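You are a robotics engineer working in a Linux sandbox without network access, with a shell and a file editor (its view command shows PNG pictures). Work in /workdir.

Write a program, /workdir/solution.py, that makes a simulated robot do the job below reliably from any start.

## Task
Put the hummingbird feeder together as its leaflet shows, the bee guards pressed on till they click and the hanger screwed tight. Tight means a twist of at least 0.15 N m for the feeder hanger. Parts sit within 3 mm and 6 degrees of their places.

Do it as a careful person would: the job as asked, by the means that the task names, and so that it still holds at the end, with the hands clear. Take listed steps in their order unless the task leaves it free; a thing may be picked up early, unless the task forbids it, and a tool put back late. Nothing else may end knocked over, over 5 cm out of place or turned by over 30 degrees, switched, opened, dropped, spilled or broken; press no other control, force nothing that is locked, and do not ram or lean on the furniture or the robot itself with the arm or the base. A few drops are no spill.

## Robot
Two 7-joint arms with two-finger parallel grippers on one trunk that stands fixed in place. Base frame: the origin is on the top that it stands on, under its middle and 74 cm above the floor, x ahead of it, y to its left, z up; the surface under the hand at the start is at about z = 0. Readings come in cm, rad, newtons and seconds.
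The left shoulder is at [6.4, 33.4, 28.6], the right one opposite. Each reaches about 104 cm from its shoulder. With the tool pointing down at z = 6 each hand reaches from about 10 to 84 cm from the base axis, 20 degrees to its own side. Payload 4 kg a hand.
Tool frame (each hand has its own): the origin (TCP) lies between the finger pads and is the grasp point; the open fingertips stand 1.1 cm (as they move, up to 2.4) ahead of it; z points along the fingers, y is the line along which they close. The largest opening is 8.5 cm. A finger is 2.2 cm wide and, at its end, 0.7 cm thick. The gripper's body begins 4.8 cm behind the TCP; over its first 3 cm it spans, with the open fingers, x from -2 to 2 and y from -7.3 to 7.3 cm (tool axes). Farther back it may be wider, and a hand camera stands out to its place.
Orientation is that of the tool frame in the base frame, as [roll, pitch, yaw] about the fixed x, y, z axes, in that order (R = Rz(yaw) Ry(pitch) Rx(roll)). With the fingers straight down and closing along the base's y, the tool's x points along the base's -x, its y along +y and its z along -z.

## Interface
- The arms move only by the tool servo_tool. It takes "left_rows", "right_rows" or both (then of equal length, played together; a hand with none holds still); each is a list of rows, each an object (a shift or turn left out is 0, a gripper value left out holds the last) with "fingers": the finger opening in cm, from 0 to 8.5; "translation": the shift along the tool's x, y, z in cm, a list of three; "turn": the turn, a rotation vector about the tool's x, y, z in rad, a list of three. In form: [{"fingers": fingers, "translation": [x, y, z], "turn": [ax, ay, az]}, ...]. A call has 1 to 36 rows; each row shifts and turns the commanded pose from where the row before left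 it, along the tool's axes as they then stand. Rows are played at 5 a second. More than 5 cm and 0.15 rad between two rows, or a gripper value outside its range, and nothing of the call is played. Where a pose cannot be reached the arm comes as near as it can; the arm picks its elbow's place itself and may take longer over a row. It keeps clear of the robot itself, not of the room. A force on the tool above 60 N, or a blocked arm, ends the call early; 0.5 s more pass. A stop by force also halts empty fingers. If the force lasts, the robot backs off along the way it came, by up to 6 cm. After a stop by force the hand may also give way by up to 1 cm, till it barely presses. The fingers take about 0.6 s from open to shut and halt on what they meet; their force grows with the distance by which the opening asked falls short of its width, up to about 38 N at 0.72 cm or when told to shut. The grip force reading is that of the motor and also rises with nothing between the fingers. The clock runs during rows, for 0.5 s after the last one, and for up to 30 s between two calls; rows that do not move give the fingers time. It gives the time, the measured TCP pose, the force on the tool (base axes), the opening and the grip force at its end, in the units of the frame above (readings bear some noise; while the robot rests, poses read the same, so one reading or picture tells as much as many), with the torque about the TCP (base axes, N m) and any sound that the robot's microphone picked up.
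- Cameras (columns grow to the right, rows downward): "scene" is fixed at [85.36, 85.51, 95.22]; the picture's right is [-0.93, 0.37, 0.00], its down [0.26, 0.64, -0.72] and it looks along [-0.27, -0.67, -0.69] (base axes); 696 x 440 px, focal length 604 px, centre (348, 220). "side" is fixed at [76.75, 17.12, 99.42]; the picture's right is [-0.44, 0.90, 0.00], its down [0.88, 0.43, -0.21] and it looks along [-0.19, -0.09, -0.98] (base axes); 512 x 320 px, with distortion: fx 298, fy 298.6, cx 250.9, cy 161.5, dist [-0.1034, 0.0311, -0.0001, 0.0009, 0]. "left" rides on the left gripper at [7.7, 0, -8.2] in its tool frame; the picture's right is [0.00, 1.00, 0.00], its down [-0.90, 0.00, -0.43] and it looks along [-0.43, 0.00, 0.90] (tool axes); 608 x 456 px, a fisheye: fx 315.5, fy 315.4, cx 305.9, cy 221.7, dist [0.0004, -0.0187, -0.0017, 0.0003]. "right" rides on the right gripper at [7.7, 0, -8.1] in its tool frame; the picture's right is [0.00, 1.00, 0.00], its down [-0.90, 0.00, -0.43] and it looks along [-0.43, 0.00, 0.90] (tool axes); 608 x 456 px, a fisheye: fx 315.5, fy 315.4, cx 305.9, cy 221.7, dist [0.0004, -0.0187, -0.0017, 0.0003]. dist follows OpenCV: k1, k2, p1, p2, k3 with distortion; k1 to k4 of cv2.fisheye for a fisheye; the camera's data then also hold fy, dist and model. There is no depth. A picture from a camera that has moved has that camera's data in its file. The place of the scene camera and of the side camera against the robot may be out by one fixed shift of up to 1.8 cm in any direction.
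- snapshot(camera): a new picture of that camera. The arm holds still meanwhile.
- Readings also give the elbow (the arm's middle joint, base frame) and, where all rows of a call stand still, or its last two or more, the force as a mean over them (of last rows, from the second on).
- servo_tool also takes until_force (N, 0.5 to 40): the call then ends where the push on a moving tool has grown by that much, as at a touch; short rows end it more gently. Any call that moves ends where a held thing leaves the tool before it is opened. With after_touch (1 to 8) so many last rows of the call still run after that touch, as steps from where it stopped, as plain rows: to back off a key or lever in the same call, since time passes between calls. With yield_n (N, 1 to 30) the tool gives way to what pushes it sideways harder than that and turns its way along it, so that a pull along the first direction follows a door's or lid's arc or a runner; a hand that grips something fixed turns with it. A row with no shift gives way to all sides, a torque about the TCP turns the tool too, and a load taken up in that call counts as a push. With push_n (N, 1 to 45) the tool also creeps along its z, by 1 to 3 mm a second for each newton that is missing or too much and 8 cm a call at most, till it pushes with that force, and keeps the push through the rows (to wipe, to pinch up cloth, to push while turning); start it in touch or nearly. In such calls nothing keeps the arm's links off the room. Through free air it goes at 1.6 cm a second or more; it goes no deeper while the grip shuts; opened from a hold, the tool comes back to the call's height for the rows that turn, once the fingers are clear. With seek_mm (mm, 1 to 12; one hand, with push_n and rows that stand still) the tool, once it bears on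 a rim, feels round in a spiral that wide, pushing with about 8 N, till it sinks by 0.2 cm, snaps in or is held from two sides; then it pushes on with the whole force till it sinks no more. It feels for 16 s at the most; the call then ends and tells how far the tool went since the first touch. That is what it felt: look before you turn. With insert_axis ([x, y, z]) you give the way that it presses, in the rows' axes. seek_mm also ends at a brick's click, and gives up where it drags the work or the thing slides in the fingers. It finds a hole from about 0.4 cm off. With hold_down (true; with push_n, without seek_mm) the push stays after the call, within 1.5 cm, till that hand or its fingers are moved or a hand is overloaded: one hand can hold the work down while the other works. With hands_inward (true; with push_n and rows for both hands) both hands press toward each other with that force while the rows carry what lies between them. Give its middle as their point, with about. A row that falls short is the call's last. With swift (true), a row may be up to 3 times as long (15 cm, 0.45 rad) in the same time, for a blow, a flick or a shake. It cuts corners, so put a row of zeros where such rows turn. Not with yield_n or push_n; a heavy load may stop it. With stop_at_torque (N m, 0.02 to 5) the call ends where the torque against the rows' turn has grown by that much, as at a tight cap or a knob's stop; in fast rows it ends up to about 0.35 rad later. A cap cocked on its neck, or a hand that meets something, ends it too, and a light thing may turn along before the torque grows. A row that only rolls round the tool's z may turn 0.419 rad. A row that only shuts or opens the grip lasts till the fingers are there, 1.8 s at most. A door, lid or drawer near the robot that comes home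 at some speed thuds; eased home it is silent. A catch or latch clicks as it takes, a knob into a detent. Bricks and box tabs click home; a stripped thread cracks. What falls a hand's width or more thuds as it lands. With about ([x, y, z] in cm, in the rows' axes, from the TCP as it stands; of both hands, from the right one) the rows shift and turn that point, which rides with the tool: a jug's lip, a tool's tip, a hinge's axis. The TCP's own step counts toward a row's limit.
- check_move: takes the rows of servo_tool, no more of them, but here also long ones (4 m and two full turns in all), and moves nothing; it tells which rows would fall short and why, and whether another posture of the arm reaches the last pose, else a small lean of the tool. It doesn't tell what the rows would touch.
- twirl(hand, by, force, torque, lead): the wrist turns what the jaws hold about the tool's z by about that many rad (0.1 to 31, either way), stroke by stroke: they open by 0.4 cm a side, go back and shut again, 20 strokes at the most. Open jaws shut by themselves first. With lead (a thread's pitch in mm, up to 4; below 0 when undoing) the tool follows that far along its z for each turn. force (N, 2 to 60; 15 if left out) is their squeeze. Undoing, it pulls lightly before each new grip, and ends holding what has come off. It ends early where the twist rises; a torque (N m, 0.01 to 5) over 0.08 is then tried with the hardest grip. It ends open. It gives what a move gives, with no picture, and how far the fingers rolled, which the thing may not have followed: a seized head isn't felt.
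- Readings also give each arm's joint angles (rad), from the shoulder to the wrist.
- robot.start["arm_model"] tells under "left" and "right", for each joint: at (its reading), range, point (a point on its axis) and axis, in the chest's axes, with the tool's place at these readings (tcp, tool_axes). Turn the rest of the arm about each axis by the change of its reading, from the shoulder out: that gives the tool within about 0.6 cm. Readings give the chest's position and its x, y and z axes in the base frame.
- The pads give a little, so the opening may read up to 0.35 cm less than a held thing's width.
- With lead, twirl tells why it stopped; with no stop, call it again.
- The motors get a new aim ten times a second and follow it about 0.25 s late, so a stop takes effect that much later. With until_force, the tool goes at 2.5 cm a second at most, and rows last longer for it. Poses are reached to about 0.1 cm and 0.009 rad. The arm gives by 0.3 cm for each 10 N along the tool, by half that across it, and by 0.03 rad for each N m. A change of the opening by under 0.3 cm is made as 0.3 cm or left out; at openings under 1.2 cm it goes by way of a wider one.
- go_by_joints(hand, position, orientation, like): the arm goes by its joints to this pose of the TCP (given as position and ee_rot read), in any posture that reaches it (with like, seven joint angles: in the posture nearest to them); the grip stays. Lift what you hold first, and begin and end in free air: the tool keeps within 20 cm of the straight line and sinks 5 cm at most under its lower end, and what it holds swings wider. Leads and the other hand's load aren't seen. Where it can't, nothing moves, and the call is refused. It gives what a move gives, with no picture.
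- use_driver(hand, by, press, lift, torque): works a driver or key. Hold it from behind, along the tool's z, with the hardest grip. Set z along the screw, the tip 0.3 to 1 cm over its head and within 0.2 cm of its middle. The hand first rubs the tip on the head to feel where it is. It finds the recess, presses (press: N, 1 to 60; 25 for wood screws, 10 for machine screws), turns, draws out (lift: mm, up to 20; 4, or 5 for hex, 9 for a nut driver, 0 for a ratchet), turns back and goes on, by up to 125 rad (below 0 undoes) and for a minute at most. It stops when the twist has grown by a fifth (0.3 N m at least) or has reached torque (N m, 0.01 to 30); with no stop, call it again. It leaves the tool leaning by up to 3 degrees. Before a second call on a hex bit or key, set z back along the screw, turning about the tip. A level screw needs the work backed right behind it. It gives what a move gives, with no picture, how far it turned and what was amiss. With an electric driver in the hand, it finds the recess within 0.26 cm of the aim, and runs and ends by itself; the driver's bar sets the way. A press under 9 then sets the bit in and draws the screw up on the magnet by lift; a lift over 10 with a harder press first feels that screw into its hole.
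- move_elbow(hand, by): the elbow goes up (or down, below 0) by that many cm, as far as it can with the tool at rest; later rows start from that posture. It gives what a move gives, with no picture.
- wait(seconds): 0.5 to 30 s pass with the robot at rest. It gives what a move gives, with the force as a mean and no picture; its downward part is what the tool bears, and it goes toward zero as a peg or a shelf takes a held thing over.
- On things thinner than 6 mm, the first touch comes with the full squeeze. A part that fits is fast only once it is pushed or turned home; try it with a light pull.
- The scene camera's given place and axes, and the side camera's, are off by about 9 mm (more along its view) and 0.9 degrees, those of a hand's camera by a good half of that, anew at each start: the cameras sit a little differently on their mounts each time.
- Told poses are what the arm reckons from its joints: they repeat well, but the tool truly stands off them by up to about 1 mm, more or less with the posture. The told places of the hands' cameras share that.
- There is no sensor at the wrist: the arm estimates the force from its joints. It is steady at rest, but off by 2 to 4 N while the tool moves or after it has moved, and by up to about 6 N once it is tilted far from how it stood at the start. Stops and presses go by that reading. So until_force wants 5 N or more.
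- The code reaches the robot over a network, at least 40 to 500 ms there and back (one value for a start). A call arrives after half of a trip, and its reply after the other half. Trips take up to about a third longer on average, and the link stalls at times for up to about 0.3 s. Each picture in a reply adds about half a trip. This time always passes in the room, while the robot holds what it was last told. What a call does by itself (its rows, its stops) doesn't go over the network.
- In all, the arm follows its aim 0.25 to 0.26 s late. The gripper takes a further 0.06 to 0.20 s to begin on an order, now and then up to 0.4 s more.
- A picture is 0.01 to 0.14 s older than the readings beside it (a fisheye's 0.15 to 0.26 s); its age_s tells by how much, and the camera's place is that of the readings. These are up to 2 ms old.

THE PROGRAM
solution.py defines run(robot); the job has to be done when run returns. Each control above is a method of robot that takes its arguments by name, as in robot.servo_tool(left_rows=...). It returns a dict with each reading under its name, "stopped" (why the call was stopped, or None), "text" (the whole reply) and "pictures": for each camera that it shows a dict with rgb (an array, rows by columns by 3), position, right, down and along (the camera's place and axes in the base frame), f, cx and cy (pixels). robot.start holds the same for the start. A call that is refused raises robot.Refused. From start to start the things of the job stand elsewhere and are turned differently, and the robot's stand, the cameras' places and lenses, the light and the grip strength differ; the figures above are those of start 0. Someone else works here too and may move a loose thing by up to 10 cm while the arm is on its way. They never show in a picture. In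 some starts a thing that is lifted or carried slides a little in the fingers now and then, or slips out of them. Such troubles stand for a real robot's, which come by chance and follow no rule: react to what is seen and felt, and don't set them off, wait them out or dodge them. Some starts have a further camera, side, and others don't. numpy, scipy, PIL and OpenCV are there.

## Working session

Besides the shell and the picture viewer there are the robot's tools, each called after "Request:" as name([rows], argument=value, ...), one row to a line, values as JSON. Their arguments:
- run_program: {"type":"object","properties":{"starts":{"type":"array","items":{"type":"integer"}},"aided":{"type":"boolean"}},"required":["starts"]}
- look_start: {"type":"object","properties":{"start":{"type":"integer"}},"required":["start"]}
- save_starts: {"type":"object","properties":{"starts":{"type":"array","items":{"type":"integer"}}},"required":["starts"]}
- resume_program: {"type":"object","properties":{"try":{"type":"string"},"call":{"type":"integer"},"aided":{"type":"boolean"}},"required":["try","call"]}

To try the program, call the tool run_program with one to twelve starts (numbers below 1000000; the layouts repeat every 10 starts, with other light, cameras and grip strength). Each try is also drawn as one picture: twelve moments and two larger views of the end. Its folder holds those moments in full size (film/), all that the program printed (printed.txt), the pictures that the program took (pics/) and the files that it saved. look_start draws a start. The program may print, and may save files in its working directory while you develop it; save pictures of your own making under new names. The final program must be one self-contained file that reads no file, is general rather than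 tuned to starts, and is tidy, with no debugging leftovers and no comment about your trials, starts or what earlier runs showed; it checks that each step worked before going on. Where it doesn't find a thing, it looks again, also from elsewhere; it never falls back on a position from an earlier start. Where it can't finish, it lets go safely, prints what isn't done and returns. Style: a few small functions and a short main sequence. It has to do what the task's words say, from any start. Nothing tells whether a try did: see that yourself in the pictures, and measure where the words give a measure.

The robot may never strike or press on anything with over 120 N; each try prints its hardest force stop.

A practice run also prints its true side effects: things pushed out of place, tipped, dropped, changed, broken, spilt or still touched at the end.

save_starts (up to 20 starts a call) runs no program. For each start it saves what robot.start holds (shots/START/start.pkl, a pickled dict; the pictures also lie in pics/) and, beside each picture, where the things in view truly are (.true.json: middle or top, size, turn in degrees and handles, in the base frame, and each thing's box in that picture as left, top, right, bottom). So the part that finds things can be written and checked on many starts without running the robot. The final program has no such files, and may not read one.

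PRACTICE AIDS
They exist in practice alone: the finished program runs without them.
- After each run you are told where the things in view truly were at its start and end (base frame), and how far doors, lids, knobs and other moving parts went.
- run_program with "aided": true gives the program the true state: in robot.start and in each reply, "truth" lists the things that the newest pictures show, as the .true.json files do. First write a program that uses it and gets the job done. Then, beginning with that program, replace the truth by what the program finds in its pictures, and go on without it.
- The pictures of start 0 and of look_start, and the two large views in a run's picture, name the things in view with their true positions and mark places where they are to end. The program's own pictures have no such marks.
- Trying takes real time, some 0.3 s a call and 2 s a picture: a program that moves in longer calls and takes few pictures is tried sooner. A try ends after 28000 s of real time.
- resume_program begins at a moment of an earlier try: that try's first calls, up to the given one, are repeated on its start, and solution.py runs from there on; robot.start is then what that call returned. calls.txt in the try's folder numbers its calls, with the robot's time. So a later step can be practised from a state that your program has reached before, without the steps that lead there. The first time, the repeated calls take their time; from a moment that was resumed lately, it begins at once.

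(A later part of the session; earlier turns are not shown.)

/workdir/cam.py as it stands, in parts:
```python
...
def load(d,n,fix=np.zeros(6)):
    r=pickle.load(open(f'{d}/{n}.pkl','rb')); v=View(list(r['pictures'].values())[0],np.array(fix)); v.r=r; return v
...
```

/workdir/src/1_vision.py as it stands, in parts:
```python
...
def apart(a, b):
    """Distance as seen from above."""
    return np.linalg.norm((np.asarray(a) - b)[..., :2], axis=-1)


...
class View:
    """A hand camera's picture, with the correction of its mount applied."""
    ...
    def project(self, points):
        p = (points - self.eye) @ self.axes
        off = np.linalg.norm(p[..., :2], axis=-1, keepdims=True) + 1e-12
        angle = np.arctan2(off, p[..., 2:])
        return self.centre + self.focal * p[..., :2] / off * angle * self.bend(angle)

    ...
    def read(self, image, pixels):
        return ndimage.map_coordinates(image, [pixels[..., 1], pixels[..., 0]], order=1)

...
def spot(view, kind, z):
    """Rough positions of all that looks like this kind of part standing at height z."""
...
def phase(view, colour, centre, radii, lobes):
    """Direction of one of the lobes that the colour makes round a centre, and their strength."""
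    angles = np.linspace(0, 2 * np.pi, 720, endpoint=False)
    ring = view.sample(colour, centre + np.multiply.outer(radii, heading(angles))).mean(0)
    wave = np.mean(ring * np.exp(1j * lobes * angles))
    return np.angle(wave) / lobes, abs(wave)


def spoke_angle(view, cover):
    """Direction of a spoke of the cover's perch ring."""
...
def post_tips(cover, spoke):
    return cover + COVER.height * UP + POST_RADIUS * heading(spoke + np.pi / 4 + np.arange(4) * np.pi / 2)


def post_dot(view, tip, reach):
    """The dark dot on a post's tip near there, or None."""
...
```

```bash
cd /workdir && ls -la . src runs && cat src/1_vision.py
```

```text
.:
total 76
drwxr-xr-x  8 agent agent 4096 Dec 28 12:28 .
drwxr-xr-x 22 root  root  4096 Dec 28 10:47 ..
-rw-r--r--  1 agent agent 3428 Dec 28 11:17 cam.py
-rw-r--r--  1 agent agent 3214 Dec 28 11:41 devlib.py
-rw-r--r--  1 agent agent  542 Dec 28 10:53 mont.py
drwxr-xr-x  2 agent agent 4096 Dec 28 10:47 pics
-rw-r--r--  1 agent agent  808 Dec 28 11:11 pk.py
drwxr-xr-x 14 agent agent 4096 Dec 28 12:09 runs
-rw-r--r--  1 agent agent   30 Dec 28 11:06 runs_latest.sh
drwxr-xr-x 22 agent agent 4096 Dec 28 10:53 shots
-rw-r--r--  1 agent agent 4094 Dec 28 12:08 solution.py
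drwxr-xr-x  2 agent agent 4096 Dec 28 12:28 src
drwxr-xr-x  3 agent agent 4096 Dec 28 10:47 start0
-rw-r--r--  1 agent agent 1463 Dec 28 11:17 t1.py
-rw-r--r--  1 agent agent 2340 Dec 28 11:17 t2.py
-rw-r--r--  1 agent agent 1599 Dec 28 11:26 t3.py
-rw-r--r--  1 agent agent 1451 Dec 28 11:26 t4.py
-rw-r--r--  1 agent agent 1137 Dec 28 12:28 t5.py
drwxr-xr-x  2 agent agent 4096 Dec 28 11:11 v

runs:
total 56
drwxr-xr-x 14 agent agent 4096 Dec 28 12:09 .
drwxr-xr-x  8 agent agent 4096 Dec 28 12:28 ..
drwxr-xr-x  3 agent agent 4096 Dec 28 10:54 002_start2
drwxr-xr-x  4 agent agent 4096 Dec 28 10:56 003_start2
drwxr-xr-x  4 agent agent 4096 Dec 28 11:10 004_start2
drwxr-xr-x  4 agent agent 4096 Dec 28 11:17 005_start0
drwxr-xr-x  4 agent agent 4096 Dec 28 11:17 005_start5
drwxr-xr-x  4 agent agent 4096 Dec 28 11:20 006_start5
drwxr-xr-x  4 agent agent 4096 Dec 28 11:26 007_start5
drwxr-xr-x  4 agent agent 4096 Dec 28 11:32 008_start5
drwxr-xr-x  4 agent agent 4096 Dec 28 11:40 009_start5
drwxr-xr-x  4 agent agent 4096 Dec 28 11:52 010_start5
drwxr-xr-x  4 agent agent 4096 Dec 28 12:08 011_start5
drwxr-xr-x  4 agent agent 4096 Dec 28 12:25 012_start5

src:
total 20
drwxr-xr-x 2 agent agent  4096 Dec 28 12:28 .
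drwxr-xr-x 8 agent agent  4096 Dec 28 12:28 ..
-rw-r--r-- 1 agent agent 10094 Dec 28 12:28 1_vision.py
"""Put the hummingbird feeder together: cover, flowers, bee guards, ant moat, hanger.

Lengths are in cm, angles in rad, forces in N.  Each hand measures with its own
camera, which it first calibrates on the cover's post tips.  A part's position
is the middle of its underside.
"""
from dataclasses import dataclass

import cv2
import numpy as np
from scipy import ndimage
from scipy.optimize import least_squares
from scipy.spatial.transform import Rotation

UP = np.array([0.0, 0.0, 1.0])


class Trouble(Exception):
    """A step did not work out."""


def heading(angle):
    """Level unit vector(s) at that angle from the base's x."""
    return np.stack([np.cos(angle), np.sin(angle), np.zeros_like(angle, float)], -1)


def wrap(angle, period):
    return (angle + period / 2) % period - period / 2


def apart(a, b):
    """Distance as seen from above."""
    return np.linalg.norm((np.asarray(a) - b)[..., :2], axis=-1)


def lathe(*rings):
    """Points on level circles, each given as (radius, height)."""
    circle = heading(np.linspace(0, 2 * np.pi, 48, endpoint=False))
    return np.concatenate([r * circle + z * UP for r, z in rings])


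# ------------------------------------------------------------------ the parts

@dataclass(frozen=True, eq=False)
class Kind:
    name: str
    colour: str
    shape: np.ndarray       # its convex body
    width: float = 0.0      # between the fingers
    tips: float = 0.0       # height of the fingertips over its underside
    height: float = 0.0


COVER = Kind("cover", "red", lathe((7.98, 0), (7.98, 1.15)), 3.0, 1.3, 3.0)
FLOWER = Kind("flower", "white", lathe((1.75, 0.5), (1.75, 1.05)), 3.4, 0.2, 1.05)
GUARD = Kind("bee guard", "yellow", lathe((0.7, 0), (0.7, 1.3), (0.3, 1.48)), 1.4, 0.3, 1.5)
MOAT = Kind("ant moat", "green", lathe((2.39, 0), (2.39, 1.7)), 4.8, 0.4, 1.7)
HANGER = Kind("hanger", "yellow", lathe((1.33, 0), (1.33, 2.85), (0.25, 3.6)), 0.4, 8.0, 10.6)
STUD = Kind("basin", "yellow", lathe((0.28, 3.5), (0.28, 6.55), (0.17, 6.8)), height=6.8)
FLOWER_HOLE = lathe((0.37, 0.72))
HUB_HOLE = lathe((0.345, 2.3))
POST_RADIUS = 5.2


# --------------------------------------------------------------------- seeing

class View:
    """A hand camera's picture, with the correction of its mount applied."""

    def __init__(self, picture, mount):
        self.picture = picture
        self.rgb = picture["rgb"].astype(np.float32)
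        self.focal = np.array([picture["f"], picture["fy"]])
        self.centre = np.array([picture["cx"], picture["cy"]])
        r, g, b = np.moveaxis(ndimage.gaussian_filter(self.rgb, (0.7, 0.7, 0)), -1, 0)
        self.bright = np.maximum(np.maximum(r, g), b)
        self.layers = {"red": r - np.maximum(g, b), "yellow": np.minimum(r, g) - b,
                       "green": g - np.maximum(r, b), "white": np.minimum(np.minimum(r, g), b)}
        self.remount(mount)

    def remount(self, mount):
        told = np.array([self.picture[k] for k in ("right", "down", "along")]).T
        self.eye = self.picture["position"] + told @ mount[:3]
        self.axes = told @ Rotation.from_rotvec(mount[3:]).as_matrix()

    def bend(self, angle):
        return np.polyval([*self.picture["dist"][::-1], 1.0], angle ** 2)

    def project(self, points):
        p = (points - self.eye) @ self.axes
        off = np.linalg.norm(p[..., :2], axis=-1, keepdims=True) + 1e-12
        angle = np.arctan2(off, p[..., 2:])
        return self.centre + self.focal * p[..., :2] / off * angle * self.bend(angle)

    def lift(self, pixels, z):
        """Where the pixels' rays meet the level z."""
        q = (np.asarray(pixels, float) - self.centre) / self.focal
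        angle = off = np.linalg.norm(q, axis=-1, keepdims=True) + 1e-12
        for _ in range(5):
            angle = off / self.bend(angle)
        ray = np.concatenate([q / off * np.sin(angle), np.cos(angle)], -1) @ self.axes.T
        return self.eye + ray * (z - self.eye[2]) / np.minimum(ray[..., 2:], -0.05)

    def read(self, image, pixels):
        return ndimage.map_coordinates(image, [pixels[..., 1], pixels[..., 0]], order=1)

    def sample(self, colour, points):
        return self.read(self.layers[colour], self.project(points))

    def mask(self, colour):
        layer = self.layers[colour]
        if colour == "white":
            table = np.median(layer[40:260, 120:490])
            return (layer > min(1.35 * table, table + 45)) & (layer > 0.7 * self.bright)
        return layer > {"red": 0.2, "yellow": 0.2, "green": 0.14}[colour] * (self.bright + 15)


def match(view, mask, shape, guess, reach):
    """Slide a shape's silhouette over a mask; give the best position and its score."""
    middle = shape.mean(0)
    outline = view.project(shape + guess)
    low = np.floor(outline.min(0)).astype(int) - 6
    size = np.ceil(outline.max(0)).astype(int) + 7 - low
    inside = np.zeros(size[::-1], np.uint8)
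    hull = cv2.convexHull(np.round((outline - low) * 16).astype(np.int32))
    cv2.fillConvexPoly(inside, hull, 1, shift=4)
    band = cv2.dilate(inside, np.ones((9, 9))) - cv2.dilate(inside, np.ones((3, 3)))
    stencil = (inside / inside.sum() - band / band.sum()).astype(np.float32)
    shift = np.float32([[1, 0, reach - low[0]], [0, 1, reach - low[1]]])
    patch = cv2.warpAffine(mask.astype(np.float32), shift, tuple(size + 2 * reach))
    _, score, _, best = cv2.minMaxLoc(cv2.matchTemplate(patch, stencil, cv2.TM_CCORR))
    pixel = view.project(guess + middle) + np.array(best) - reach
    return view.lift(pixel, guess[2] + middle[2]) - middle, score


def spot(view, kind, z):
    """Rough positions of all that looks like this kind of part standing at height z."""
    mask = view.mask(kind.colour)
    _, _, stats, middles = cv2.connectedComponentsWithStats(mask.astype(np.uint8))
    found, rise = [], kind.shape[:, 2].mean()
    for (_, _, w, h, area), pixel in zip(stats[1:], middles[1:]):
        position = view.lift(pixel, z + rise) - rise * UP
        if area < 15 or not on_table(position):
            continue
        expected = cv2.contourArea(cv2.convexHull(view.project(kind.shape + position).astype(np.float32)))
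        if 0.4 < area / expected < 2.5:
            for reach in (max(w, h) // 2, 6):
                position, score = match(view, mask, kind.shape, position, int(reach))
            if score > 0.5:
                found.append((score, position))
    return sorted(found, key=lambda item: -item[0])


def on_table(position):
    return 15 < position[0] < 80 and abs(position[1]) < 48


def trace(view, colour, points, span, sign):
    """Look for the colour's edge across the outline of a convex set of points."""
    hull = cv2.convexHull(view.project(points).astype(np.float32), returnPoints=False).ravel()
    corners = points[np.append(hull, hull[0])]
    run = np.append(0, np.cumsum(np.linalg.norm(np.diff(view.project(corners), axis=0), axis=1)))
    stops = np.linspace(0, run[-1], 72, endpoint=False)
    rim = np.stack([np.interp(stops, run, c) for c in corners.T], -1)
    pixels = view.project(rim)
    normal = (np.roll(pixels, -1, 0) - np.roll(pixels, 1, 0))[:, ::-1] * [1, -1]
    normal /= np.linalg.norm(normal, axis=1, keepdims=True)
    steps = np.arange(-span - 0.5, span + 0.51, 0.1)
    profile = view.read(view.layers[colour], pixels[:, None] + normal[:, None] * steps[:, None])
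    drop = sign * ndimage.gaussian_filter1d(profile[:, :-10] - profile[:, 10:], 3, axis=1)
    edge = pixels + normal * steps[5:-5][drop.argmax(1), None]
    clear = (drop.max(1) > 4) & (drop.argmax(1) % (drop.shape[1] - 1) > 0)
    return rim[clear], normal[clear], edge[clear]


def fit(views, colour, shape, position, free=2, sign=1, spans=(5, 3, 2)):
    """Move a shape till its outline lies on the edges; give its position and the share that agrees."""
    position, share = np.array(position, float), 0.0
    for span in spans:
        marks = [(view, *trace(view, colour, shape + position, span, sign)) for view in views]

        def misses(step):
            step = np.pad(step, (0, 3 - free))
            return np.concatenate([((view.project(rim + step) - edge) * normal).sum(1)
                                   for view, rim, normal, edge in marks] + [step])

        best = least_squares(misses, np.zeros(free), loss="cauchy", f_scale=0.7)
        position[:free] += best.x
        share = np.sum(np.abs(best.fun[:-3]) < 1.0) / (72 * len(views))
    return position, share


def phase(view, colour, centre, radii, lobes):
    """Direction of one of the lobes that the colour makes round a centre, and their strength."""
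    angles = np.linspace(0, 2 * np.pi, 720, endpoint=False)
    ring = view.sample(colour, centre + np.multiply.outer(radii, heading(angles))).mean(0)
    wave = np.mean(ring * np.exp(1j * lobes * angles))
    return np.angle(wave) / lobes, abs(wave)


def spoke_angle(view, cover):
    """Direction of a spoke of the cover's perch ring."""
    angles = np.linspace(0, 2 * np.pi, 1440, endpoint=False)
    points = cover + 0.75 * UP + np.multiply.outer([8.6, 8.9, 9.2], heading(angles))
    ring = view.read(view.mask("red").astype(float), view.project(points)).min(0)
    ridge = ndimage.gaussian_filter1d(ring, 6, mode="wrap") - ndimage.gaussian_filter1d(ring, 20, mode="wrap")
    return angles[np.maximum(ridge, 0).reshape(4, -1).sum(0).argmax()]


def post_tips(cover, spoke):
    return cover + COVER.height * UP + POST_RADIUS * heading(spoke + np.pi / 4 + np.arange(4) * np.pi / 2)


def post_dot(view, tip, reach):
    """The dark dot on a post's tip near there, or None."""
    grid = np.arange(-reach, reach + 0.001, 0.015)
    points = tip + np.stack(np.meshgrid(grid, grid, [0.0]), -1)
    around = heading(np.arange(12) * np.pi / 6)
    depth = (np.sort(view.sample("red", points + 0.21 * around))[..., :6].mean(-1)
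             - view.sample("red", points + 0.04 * around).mean(-1))
    depth = ndimage.gaussian_filter(depth, 2)
    i, j = np.unravel_index(depth.argmax(), depth.shape)
    inside = 0 < min(i, j) and max(i, j) < len(grid) - 1
    return points[i, j, 0] if inside and depth[i, j] > 5 else None
```

```bash
cd /workdir && cat devlib.py && cat cam.py && cat pk.py && cat t5.py
```

```text
import numpy as np, pickle
from scipy.spatial.transform import Rotation as Rot

class Arm:
    verbose=False
    def __init__(s, robot, side):
        s.r, s.side, s.last = robot, side, robot.start
    @property
    def p(s): return np.array(s.last[s.side+'_position'])
    @property
    def R(s): return Rot.from_euler('xyz', s.last[s.side+'_ee_rot']).as_matrix()
    def g(s,k): return s.last[s.side+'_'+k]
    def rows(s, p, R, step=4.0, turn=0.14, fingers=None):
        p=np.array(p,float)
        rv = Rot.from_matrix(s.R.T@R).as_rotvec()
        n = max(1, int(np.ceil(max(np.linalg.norm(p-s.p)/step, np.linalg.norm(rv)/turn))))
        out=[];Rc=s.R
        for i in range(n):
            row={'translation':[float(x) for x in Rc.T@(p-s.p)/n],'turn':[float(x) for x in rv/n]}
            if fingers is not None: row['fingers']=fingers
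            out.append(row); Rc=Rc@Rot.from_rotvec(rv/n).as_matrix()
        return out
    def servo(s,rows,**k):
        s.last=s.r.servo_tool(**{s.side+'_rows':rows},**k)
        return s.last
    def show(s,tag=''):
        print(tag,s.side,s.g('position'),s.g('ee_rot'),'F',s.g('wrist_force'),'T',s.g('ft_torque'),'w',s.g('width'),s.g('grasp_force'),(s.last['stopped'] or '')[:100],
              [l for l in s.last['text'].split('\n') if not l.startswith(('left_','right_','chest','time')) and 'joints allow' not in l and not l.startswith('stopped')])
    def go(s,p,R=None,step=4.0,turn=0.14,fingers=None,**k):
        rows=s.rows(p,s.R if R is None else R,step,turn,fingers)
        for i in range(0,len(rows),36):
            s.servo(rows[i:i+36],**k)
        if s.verbose or np.linalg.norm(s.p-p)>0.4 or s.last['stopped']: s.show(str(np.round(p,2)))
    def grip(s,w):
        s.servo([{'fingers':w}]); s.show('grip')
    def snap(s,name=None,cam=None):
        s.last=s.r.wait(seconds=0.5)
        r=s.r.snapshot(camera=cam or s.side)
        r['tcp']=s.p; r['R']=s.R; r['read']={k:v for k,v in s.last.items() if k!='pictures'}
        if name: pickle.dump(r,open(name+'.pkl','wb'))
        return r
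def down(yaw=0,pitch=0):
    "pitch<0 : tool leans forward, camera looks more level"
    return Rot.from_euler('z',yaw).as_matrix()@Rot.from_euler('y',pitch).as_matrix()@np.diag([-1.,1,-1])

PI=np.pi
import json
def T(robot,name): return [np.array(t['centre']) for t in robot.start['truth'] if t['name']==name]
def home(a,pos,like=[0,0.4,0,1.4,0,1.35,0]):
    p=a.p; p[2]=max(p[2],36); a.go(p)
    a.last=a.r.go_by_joints(hand=a.side,position=pos,orientation=[PI,0,0],like=like)
def fine(a,p,R=None,n=3):
    R=a.R if R is None else R
    for i in range(n):
        a.go(p,R)
        e=a.p-p
        if np.abs(e).max()<0.025: break
    print('fine',i,np.round(e,2))
def tru(r,*names):
    for t in r.get('truth',[]):
        if any(n in t['name'] for n in names): print('   TRUE',t['name'],t['centre'],t['yaw'],t['tilt'],t['foot_top_z'],{k:v for k,v in t.items() if k not in('name','centre','yaw','tilt','foot_top_z','box','size')})
Z=np.array([0,0,1.])
def tn(r,name,p):
    t=min([t for t in r['truth'] if name in t['name']],key=lambda t:np.hypot(*(np.array(t['centre'])-p)[:2]))
    print('   TRUE',t['name'],t['centre'],t['yaw'],t['tilt'],t['foot_top_z'])
import numpy as np, cv2, pickle
from scipy.spatial.transform import Rotation as Rot
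from scipy.optimize import least_squares
from scipy import ndimage as ndi
class View:
    def __init__(s,pic,fix=np.zeros(6)):
        s.pic=pic; s.rgb=pic['rgb']; s.set(fix)
    def set(s,fix):
        p=s.pic; A=np.array([p['right'],p['down'],p['along']]).T
        s.o=p['position']+A@fix[:3]; s.A=A@Rot.from_rotvec(fix[3:]).as_matrix(); return s
    def proj(s,P):
        p=s.pic; c=(np.asarray(P,float)-s.o)@s.A
        r=np.hypot(c[...,0],c[...,1])+1e-12; t=np.arctan2(r,c[...,2]); k=p['dist']
        d=t*(1+k[0]*t**2+k[1]*t**4+k[2]*t**6+k[3]*t**8)/r
        return np.stack([p['f']*d*c[...,0]+p['cx'],p['fy']*d*c[...,1]+p['cy']],-1)
    def ray(s,uv):
        p=s.pic; uv=np.asarray(uv,float); x=(uv[...,0]-p['cx'])/p['f']; y=(uv[...,1]-p['cy'])/p['fy']
        d=np.hypot(x,y)+1e-12; t=d.copy(); k=p['dist']
        for _ in range(6): t=d/(1+k[0]*t**2+k[1]*t**4+k[2]*t**6+k[3]*t**8)
        return np.stack([np.sin(t)*x/d,np.sin(t)*y/d,np.cos(t)],-1)@s.A.T
    def plane(s,uv,z):
        r=s.ray(uv); return s.o+r*((z-s.o[2])/r[...,2])[...,None]
    def ortho(s,c,half,res=0.02):
        g=np.arange(-half,half+1e-9,res); X,Y=np.meshgrid(g,g)
        uv=s.proj(np.stack([c[0]+X,c[1]+Y,0*X+c[2]],-1)).astype(np.float32)
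        return cv2.remap(s.rgb,uv[...,0],uv[...,1],cv2.INTER_CUBIC)
    def side(s,c,half,z0,z1,res=0.02):
        d=np.array(c[:2])-s.o[:2]; d/=np.linalg.norm(d); t=np.array([d[1],-d[0]])
        g=np.arange(-half,half+1e-9,res); X,Z=np.meshgrid(g,np.arange(z1,z0-1e-9,-res))
        uv=s.proj(np.stack([c[0]+X*t[0],c[1]+X*t[1],Z],-1)).astype(np.float32)
        return cv2.remap(s.rgb,uv[...,0],uv[...,1],cv2.INTER_CUBIC)
def load(d,n,fix=np.zeros(6)):
    r=pickle.load(open(f'{d}/{n}.pkl','rb')); v=View(list(r['pictures'].values())[0],np.array(fix)); v.r=r; return v
def circ(c,r,n=40,a0=0):
    a=a0+np.arange(n)*2*np.pi/n
    return np.array(c)+r*np.stack([np.cos(a),np.sin(a),0*a],-1)
def hole(v,c,r,ch=0,span=0.22):
    "fit dark circle in the plane z=c[2]; returns centre, radius, rms"
    img=ndi.gaussian_filter(v.rgb[...,ch].astype(float),0.6); c=np.array(c,float)
    for it in range(4):
        a=np.arange(36)*2*np.pi/36; N=np.stack([np.cos(a),np.sin(a),0*a],-1)
        t=np.linspace(-span,span,45)
        uv=v.proj(c+N[:,None]*(r+t)[None,:,None])
        I=ndi.map_coordinates(img,[uv[...,1],uv[...,0]],order=3)
        g=np.gradient(I,axis=1); k=np.argmax(g,1)
        P=c+N*(r+t[k])[:,None]
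        o=least_squares(lambda x:np.hypot(P[:,0]-x[0],P[:,1]-x[1])-x[2],[c[0],c[1],r],loss='soft_l1',f_scale=0.02)
        c[:2]=o.x[:2]; r=o.x[2]
    return c,r,np.sqrt(np.mean(o.fun**2))
def darkspot(v,c,half=1.0,ch=0):
    im=v.ortho(c,half,0.05)[...,ch].astype(float)
    s=ndi.gaussian_filter(im,10)-ndi.gaussian_filter(im,3)
    i,j=np.unravel_index(np.argmax(s),s.shape)
    return np.array([c[0]-half+j*0.05,c[1]-half+i*0.05,c[2]])
def ba(views,obs,P0,zprior=None):
    P0=np.array(P0)
    def f(x):
        P=x[6:].reshape(-1,3); out=[]
        for v in views: v.set(x[:6])
        for i,j,uv in obs: out.append(views[i].proj(P[j])-uv)
        out.append(x[:3]/3.0); out.append(x[3:6]/0.05)
        return np.concatenate(out)
    o=least_squares(f,np.r_[np.zeros(6),P0.ravel()],loss='soft_l1',f_scale=0.5,x_scale='jac'); f(o.x)
    return o.x[:6],o.x[6:].reshape(-1,3),o.fun[:-6].reshape(-1,2)
import sys,pickle,glob,numpy as np
from PIL import Image,ImageDraw
# pk.py out cols scale dir names...   (name[:x0,y0,x1,y1][:r])
out,cols,scale,d=sys.argv[1],int(sys.argv[2]),float(sys.argv[3]),sys.argv[4]
ims=[]
for n in sys.argv[5:]:
    a=n.split(':')
    r=pickle.load(open(f'{d}/{a[0]}.pkl','rb'))
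    im=Image.fromarray(list(r['pictures'].values())[0]['rgb'])
    if len(a)>1 and a[1]: im=im.crop(tuple(map(int,a[1].split(','))))
    if len(a)>2: im=im.rotate(180)
    im=im.resize((int(im.width*scale),int(im.height*scale)),Image.BICUBIC)
    ImageDraw.Draw(im).text((3,3),a[0],fill=(255,255,0)); ims.append(im)
w=max(i.width for i in ims);h=max(i.height for i in ims)
M=Image.new('RGB',(w*cols,h*((len(ims)+cols-1)//cols)))
for k,i in enumerate(ims): M.paste(i,((k%cols)*w,(k//cols)*h))
M.save(out)
exec(open('src/1_vision.py').read())
import pickle,json,time
np.set_printoptions(precision=2,suppress=True,linewidth=170)
N={'feeder cover':COVER,'feeder flower':FLOWER,'bee guard':GUARD,'ant moat':MOAT,'feeder hanger':HANGER,'nectar basin':STUD}
for s in range(20):
    d=pickle.load(open(f'shots/{s}/start.pkl','rb'))
    T={}
    for c in d['pictures']:
        for t in json.load(open(f'shots/{s}/pics/000_{c}.true.json'))['things']: T[(t['name'],tuple(t['centre']))]=t
    for c in ['left','right']:
        v=View(d['pictures'][c],np.zeros(6)); out=[]; t0=time.time()
        for n,k in N.items():
            f=spot(v,k,0); tr=[np.array([*t['centre'][:2],0]) for t in T.values() if t['name']==n]
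            good=[sc for sc,p in f if min(apart(p,q) for q in tr)<2]
            bad=[(round(sc,2),p[:2].round().tolist()) for sc,p in f if min(apart(p,q) for q in tr)>=2]
            vis=sum((lambda u:20<u[0]<590 and 15<u[1]<265)(v.project(q)) for q in tr)
            out.append(f"{k.name[:5]} {len(good)}/{vis} {min(good,default=0):.2f}"+(f' BAD{bad}' if bad else ''))
        print(s,c[0],' | '.join(out),'%.2f'%(time.time()-t0))
```

```bash
cd /workdir && ls runs/005_start5 runs/007_start5 runs/008_start5 runs/009_start5 runs/010_start5 | tr '\n' ' '; python3 pk.py v/a.png 3 0.85 runs/005_start5 Rov Rc0 Rb0 Lov Lf0 Lf3; cat runs/005_start5/truth.json | head -c 1500
```

```text
runs/005_start5: Lf0.pkl Lf1.pkl Lf2.pkl Lf3.pkl Lf4.pkl Lf5.pkl Lf6.pkl Lf7.pkl Lov.pkl Rb0.pkl Rb1.pkl Rb2.pkl Rb3.pkl Rb4.pkl Rb5.pkl Rc0.pkl Rc1.pkl Rc2.pkl Rc3.pkl Rc4.pkl Rc5.pkl Rc6.pkl Rc7.pkl Rov.pkl calls.txt film film.png fixL.npy fixR.npy pics printed.txt solution.py truth.json  runs/007_start5: A0.pkl A1.pkl A2.pkl A3.pkl F0.pkl F1.pkl F2.pkl G0.pkl G1.pkl G2.pkl H0.pkl H1.pkl H2.pkl H3.pkl M0.pkl M1.pkl M2.pkl calls.txt film film.png pics printed.txt solution.py  runs/008_start5: calls.txt fa0.pkl fa1.pkl fa2.pkl fa3.pkl fd0.pkl fd1.pkl fd2.pkl fd3.pkl fh0.pkl fh1.pkl fh2.pkl fh3.pkl fi0.pkl fi1.pkl fi2.pkl fi3.pkl film film.png pics printed.txt solution.py  runs/009_start5: calls.txt film film.png ga0.pkl ga1.pkl gd0.pkl gd1.pkl gh0.pkl gh1.pkl gi0.pkl gi1.pkl gp0.pkl gp1.pkl gq0.pkl gq1.pkl pics printed.txt solution.py  runs/010_start5: calls.txt film film.png gi0.pkl gi1.pkl gq0.pkl gq1.pkl ha.pkl hh.pkl hi.pkl hp0.pkl hp1.pkl hp2.pkl ma.pkl md.pkl mh.pkl mi.pkl pics printed.txt solution.py [{"name": "nectar basin", "centre": [47.9, -4.2, 3.4], "size": [14.8, 14.8, 6.8], "yaw":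 61.0, "tilt": 0, "foot_top_z": [0.0, 6.8]}, {"name": "feeder cover", "centre": [45.6, -31.2, 1.5], "size": [20.6, 20.6, 3.0], "yaw": 119.0, "tilt": 0, "foot_top_z": [0.0, 3.0]}, {"name": "feeder flower", "centre": [56.2, 10.0, 0.5], "size": [3.6, 3.4, 1.0], "yaw": 83.0, "tilt": 0, "foot_top_z": [0.0, 1.1]}, {"name": "feeder flower", "centre": [58.6, 21.5, 0.5], "size": [3.6, 3.4, 1.0], "yaw": 112.0, "tilt": 0, "foot_top_z": [0.0, 1.1]}, {"name": "feeder flower", "centre": [46.2, 10.8, 0.5], "size": [3.6, 3.4, 1.0], "yaw": 128.0, "tilt": 0, "foot_top_z": [0.0, 1.1]}, {"name": "feeder flower", "centre": [46.0, 17.9, 0.5], "size": [3.6, 3.4, 1.0], "yaw": 127.0, "tilt": 0, "foot_top_z": [0.0, 1.1]}, {"name": "ant moat", "centre": [48.5, 26.0, 0.9], "size": [4.8, 4.8, 1.7], "yaw": 113.0, "tilt": 0, "foot_top_z": [0.0, 1.7]}, {"name": "bee guard", "centre": [40.1, 9.7, 0.8], "size": [1.4, 1.4, 1.5], "yaw": 105.0, "tilt": 0, "foot_top_z": [0.0, 1.5]}, {"name": "bee guard", "centre": [37.8, 21.5, 0.8], "size": [1.4, 1.4, 1.5], "yaw": 109.0, "tilt": 0, "foot_top_z": [0.0, 1.5]}, {"name": "bee guard", "centre": [33.5, 5.6, 0.8], "size": [1.4, 1.4, 1.5], "yaw": 68.0, "tilt": 0, "foot_top_z": [0.0, 1.5]}, {"name": "bee guard", "centre": [32.4, 11.5, 0.8], "size": [1.4, 1.4, 1.5], "yaw": 106.0, "tilt": 0, "foot_top_z": [0.0, 1.5]}, {"name": "feeder hanger", "centre": [40.8, 30.6, 5.3], "size": [2.9, 2
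```

View /workdir/v/a.png

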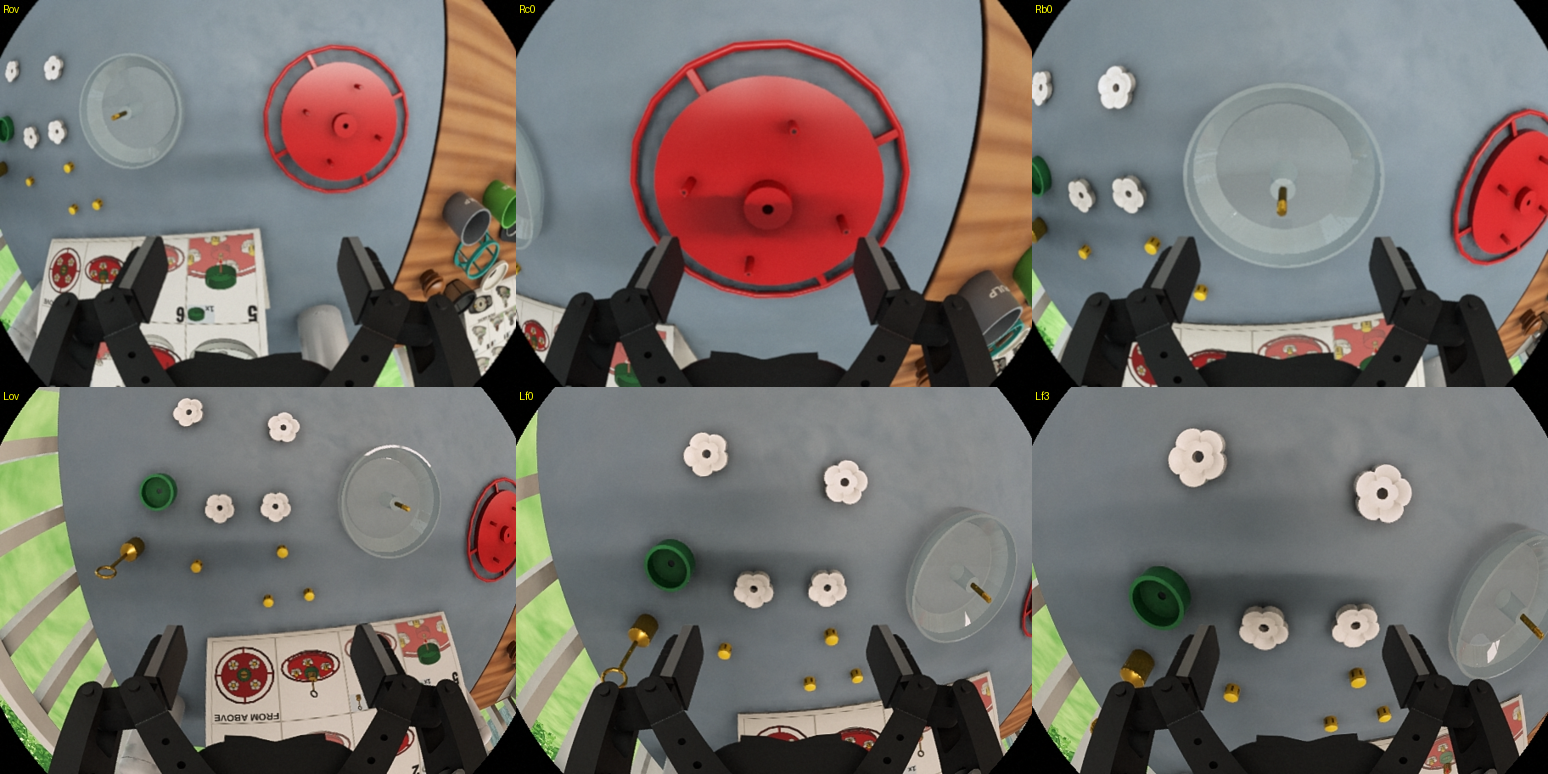

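View /workdir/start0/pics/000_scene.png

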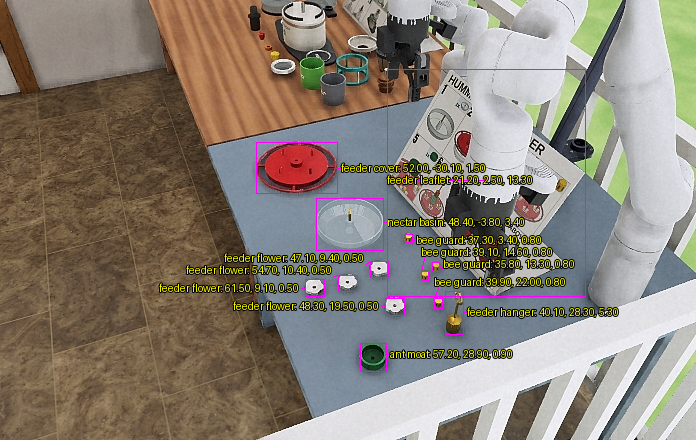

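```bash
cd /workdir && cat > dv.py <<'EOF'
import glob
for _f in sorted(glob.glob('src/[0-8]*.py')): exec(compile(open(_f).read(),_f,'exec'))
import pickle,json,time
from PIL import Image,ImageDraw
np.set_printoptions(precision=3,suppress=True,linewidth=170)
FL=np.load('runs/005_start5/fixL.npy');FR=np.load('runs/005_start5/fixR.npy')
def ld(d,n,fix=None):
    r=pickle.load(open(f'runs/{d}/{n}.pkl','rb')); c,p=list(r['pictures'].items())[0]
    v=View(p,(FL if c=='left' else FR) if fix is None else fix); v.r=r; return v
def crop(v,P,marks=(),pad=15,scale=4,txt=''):
    uv=v.project(P); lo=np.floor(uv.min(0)-pad).astype(int); hi=np.ceil(uv.max(0)+pad).astype(int)
    im=Image.fromarray(v.picture['rgb']).crop((*lo,*hi)); im=im.resize((im.width*scale,im.height*scale),Image.BICUBIC)
    d=ImageDraw.Draw(im)
    for pts,col in marks:
        for u in (np.atleast_2d(pts)-lo+0.5)*scale: d.ellipse([u[0]-1,u[1]-1,u[0]+1,u[1]+1],fill=col)
    d.text((2,2),txt,fill='cyan')
    return im
def mont(ims,cols,out='v/a.png'):
    w=max(i.width for i in ims);h=max(i.height for i in ims)
    M=Image.new('RGB',(w*cols,h*((len(ims)+cols-1)//cols)))
    for k,i in enumerate(ims): M.paste(i,((k%cols)*w,(k//cols)*h))
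    M.save(out)
EOF
cat > t6.py <<'EOF'
exec(open('dv.py').read())
print(FL,FR)
print('cover by right')
for n in ['Rov']+[f'Rc{i}' for i in range(8)]:
    v=ld('005_start5',n); t=time.time()
    f=spot(v,COVER,0)
    if not f: print(n,'none'); continue
    p,sh=fit([v],'red',COVER.shape,f[0][1])
    s=spoke_angle(v,p)
    h,hs=fit([v],'red',HUB_HOLE,p,sign=-1,spans=(3,2))
    d=[post_dot(v,q,0.4) for q in post_tips(p,s)]
    print(n,v.r['tcp'],'%.2f'%f[0][0],f[0][1][:2],p[:2],'%.2f'%sh,'spoke %.1f'%np.degrees(s),h[:2],'%.2f'%hs,[None if a is None else (a-q)[:2].round(2).tolist() for a,q in zip(d,post_tips(p,s))],'%.2f'%(time.time()-t))
print('cover by left')
for n in [f'A{i}' for i in range(4)]:
    v=ld('007_start5',n)
    f=spot(v,COVER,2.8)
    p,sh=fit([v],'red',COVER.shape,f[0][1])
    s=spoke_angle(v,p)
    d=[post_dot(v,q,0.4) for q in post_tips(p,s)]
    print(n,v.r['tcp'],'%.2f'%f[0][0],f[0][1][:2],p[:2],'%.2f'%sh,'spoke %.1f'%np.degrees(s),[None if a is None else (a-q)[:2].round(2).tolist() for a,q in zip(d,post_tips(p,s))])
for k,ns,ref in [(FLOWER,['F0','F1','F2'],[56.07,9.76,0]),(GUARD,['G0','G1','G2'],[39.96,9.56,0]),(MOAT,['M0','M1','M2'],[48.455,25.76,0]),(HANGER,['H0','H1','H2','H3'],[40.8,30.4,0])]:
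    V=[ld('007_start5',n) for n in ns]
    for v,n in zip(V,ns):
        f=spot(v,k,0)
        if not f: print(n,'none'); continue
        sc,q=min(f,key=lambda a:apart(a[1],ref)); p,sh=fit([v],k.colour,k.shape,q)
        ex=''
        if k is FLOWER:
            h,hs=fit([v],'white',FLOWER_HOLE,p,sign=-1,spans=(3,2)); a,st=phase(v,'white',h+1.05*UP,[1.55,1.7,1.9],5); ex=(h[:2],round(hs,2),round(np.degrees(a),1),round(st,1))
        print(n,v.r['tcp'],'%.2f'%sc,q[:2],p[:2],'%.2f'%sh,ex)
    print('  joint',fit(V,k.colour,k.shape,p,free=3))
V=[ld('005_start5',f'Rb{i}') for i in range(6)]
for v in V:
    print(v.r['tcp'],[(round(a,2),b[:2].round(2).tolist()) for a,b in spot(v,STUD,0)],fit([v],'yellow',STUD.shape,[48.1,-4.1,0]))
print(fit(V,'yellow',STUD.shape,[48.1,-4.1,0],free=3))
EOF
python3 t6.py
```

```text
[-0.442 -0.31  -1.392 -0.003 -0.003 -0.002] [ 0.305 -0.246 -0.845 -0.003  0.008 -0.002]
cover by right
Rov [ 43.99 -20.01  25.03] 0.92 [ 45.546 -31.166] [ 45.612 -31.169] 0.96 spoke 29.5 [ 45.611 -31.161] 1.00 [[0.06, 0.08], None, None, None] 0.06
Rc0 [ 45.78 -31.22   7.99] 0.89 [ 45.696 -31.235] [ 45.65  -31.178] 0.93 spoke 30.0 [ 45.633 -31.177] 1.00 [[0.14, -0.01], [0.06, 0.09], [0.01, 0.01], [0.06, -0.09]] 0.07
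Rc1 [ 45.66 -31.19   7.96] 0.89 [ 45.638 -31.25 ] [ 45.665 -31.174] 0.94 spoke 29.5 [ 45.659 -31.154] 1.00 [[0.04, -0.02], [-0.04, -0.02], [-0.04, -0.09], [0.01, -0.1]] 0.07
Rc2 [ 45.51 -31.24  15.98] 0.93 [ 45.662 -31.174] [ 45.647 -31.179] 0.99 spoke 29.2 [ 45.64  -31.165] 1.00 [[-0.01, -0.04], [-0.02, -0.02], [-0.01, -0.04], [-0.01, -0.05]] 0.05
Rc3 [ 45.58 -31.23  16.04] 0.92 [ 45.62  -31.079] [ 45.664 -31.145] 0.97 spoke 29.2 [ 45.639 -31.145] 1.00 [[-0.02, 0.07], [-0.02, 0.09], [-0.05, 0.08], [-0.01, 0.02]] 0.05
Rc4 [ 45.51 -31.15   8.02] 0.89 [ 45.636 -31.108] [ 45.668 -31.147] 0.94 spoke 29.2 [ 45.648 -31.17 ] 1.00 [[0.01, 0.08], [-0.02, 0.08], [-0.01, 0.04], [0.01, 0.05]] 0.07
Rc5 none
Rc6 none
Rc7 [ 45.53 -31.21  11.97] 0.91 [ 45.593 -31.198] [ 45.64 -31.18] 0.94 spoke 29.0 [ 45.64 -31.18] 1.00 [[0.01, 0.02], [-0.04, 0.0], [0.04, -0.05], [0.05, -0.01]] 0.05
cover by left
A0 [47.83 -4.18 20.06] 0.95 [47.759 -4.231] [47.757 -4.213] 1.00 spoke 89.2 [[0.09, 0.02], [0.08, 0.04], [0.06, 0.02], [0.06, 0.02]]
A1 [47.84 -4.18 11.  ] 0.89 [47.865 -4.141] [47.695 -4.227] 0.97 spoke 89.2 [[0.08, 0.02], [0.08, 0.0], [0.08, 0.01], [0.08, 0.01]]
A2 [47.88 -4.26 10.97] 0.90 [47.713 -4.062] [47.774 -4.26 ] 0.92 spoke 89.2 [[0.01, 0.1], [-0.01, 0.11], [-0.02, 0.1], [-0.01, 0.08]]
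A3 [47.86 -4.28 10.96] 0.89 [47.824 -4.293] [47.811 -4.135] 0.97 spoke 89.2 [[-0.01, -0.07], [0.01, -0.08], [0.02, -0.08], [0.01, -0.08]]
F0 [56.07  9.87  6.08] 0.79 [45.609 10.621] [45.587 10.656] 0.38 (array([46.034, 10.621]), np.float64(1.0), np.float64(-34.5), np.float64(13.3))
F1 [56.08  9.69  5.91] 0.85 [56.089  9.639] [56.046  9.699] 0.44 (array([56.068,  9.795]), np.float64(1.0), np.float64(-8.0), np.float64(11.9))
F2 [56.05  9.74  6.09] 0.74 [55.727  9.861] [55.858  9.846] 0.38 (array([56.06 ,  9.831]), np.float64(1.0), np.float64(-7.0), np.float64(10.0))
  joint (array([56.027,  9.785,  0.127]), np.float64(0.42592592592592593))
G0 [40.01  9.5   6.02] 1.00 [39.959  9.555] [39.991  9.569] 1.00 
G1 [40.07  9.48  6.03] 1.00 [39.945  9.548] [39.964  9.573] 1.00 
G2 [39.98  9.48  6.03] 0.99 [39.933  9.564] [39.943  9.567] 1.00 
  joint (array([39.971,  9.569,  0.004]), np.float64(0.9907407407407407))
M0 [48.43 25.85  6.  ] 0.98 [48.388 25.743] [48.435 25.741] 0.92 
M1 [48.49 25.82  6.03] 0.98 [48.46 25.8 ] [48.464 25.759] 0.94 
M2 [48.37 25.82  5.96] 0.99 [48.354 25.754] [48.391 25.756] 0.83 
  joint (array([48.461, 25.746,  0.048]), np.float64(0.9027777777777778))
H0 [40.74 30.37 14.99] 0.89 [40.672 30.46 ] [40.806 30.41 ] 0.83 
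H1 [40.83 30.35 14.96] 0.86 [40.786 30.386] [40.793 30.409] 0.75 
H2 [40.66 30.43 15.03] 0.92 [40.687 30.359] [40.743 30.382] 0.88 
H3 [43.72 30.3   8.01] 0.71 [27.794 49.068] [27.879 48.953] 0.35 
  joint (array([30.833, 47.196,  0.689]), np.float64(0.28125))
[48.12 -4.31 11.91] [(0.79, [48.0, -4.14]), (0.61, [43.31, 23.69])] (array([47.961, -4.127,  0.   ]), np.float64(0.9444444444444444))
[47.88 -4.19 12.09] [(0.77, [47.97, -4.15]), (0.55, [30.25, -18.61]), (0.55, [28.28, -10.7])] (array([47.97 , -4.117,  0.   ]), np.float64(0.9722222222222222))
[47.87 -7.18  9.94] [(0.77, [48.0, -4.26]), (0.51, [14.29, 13.13])] (array([48.025, -4.125,  0.   ]), np.float64(0.7222222222222222))
[ 47.93 -16.29   6.06] [] (array([48.022, -4.127,  0.   ]), np.float64(0.6805555555555556))
[47.96 -4.25 12.04] [(0.83, [47.95, -4.17])] (array([47.953, -4.128,  0.   ]), np.float64(1.0))
[47.9  -4.15 12.05] [(0.8, [47.98, -4.14]), (0.58, [43.29, 23.65])] (array([47.962, -4.137,  0.   ]), np.float64(0.9583333333333334))
(array([47.972, -4.131,  0.011]), np.float64(0.8101851851851852))
```

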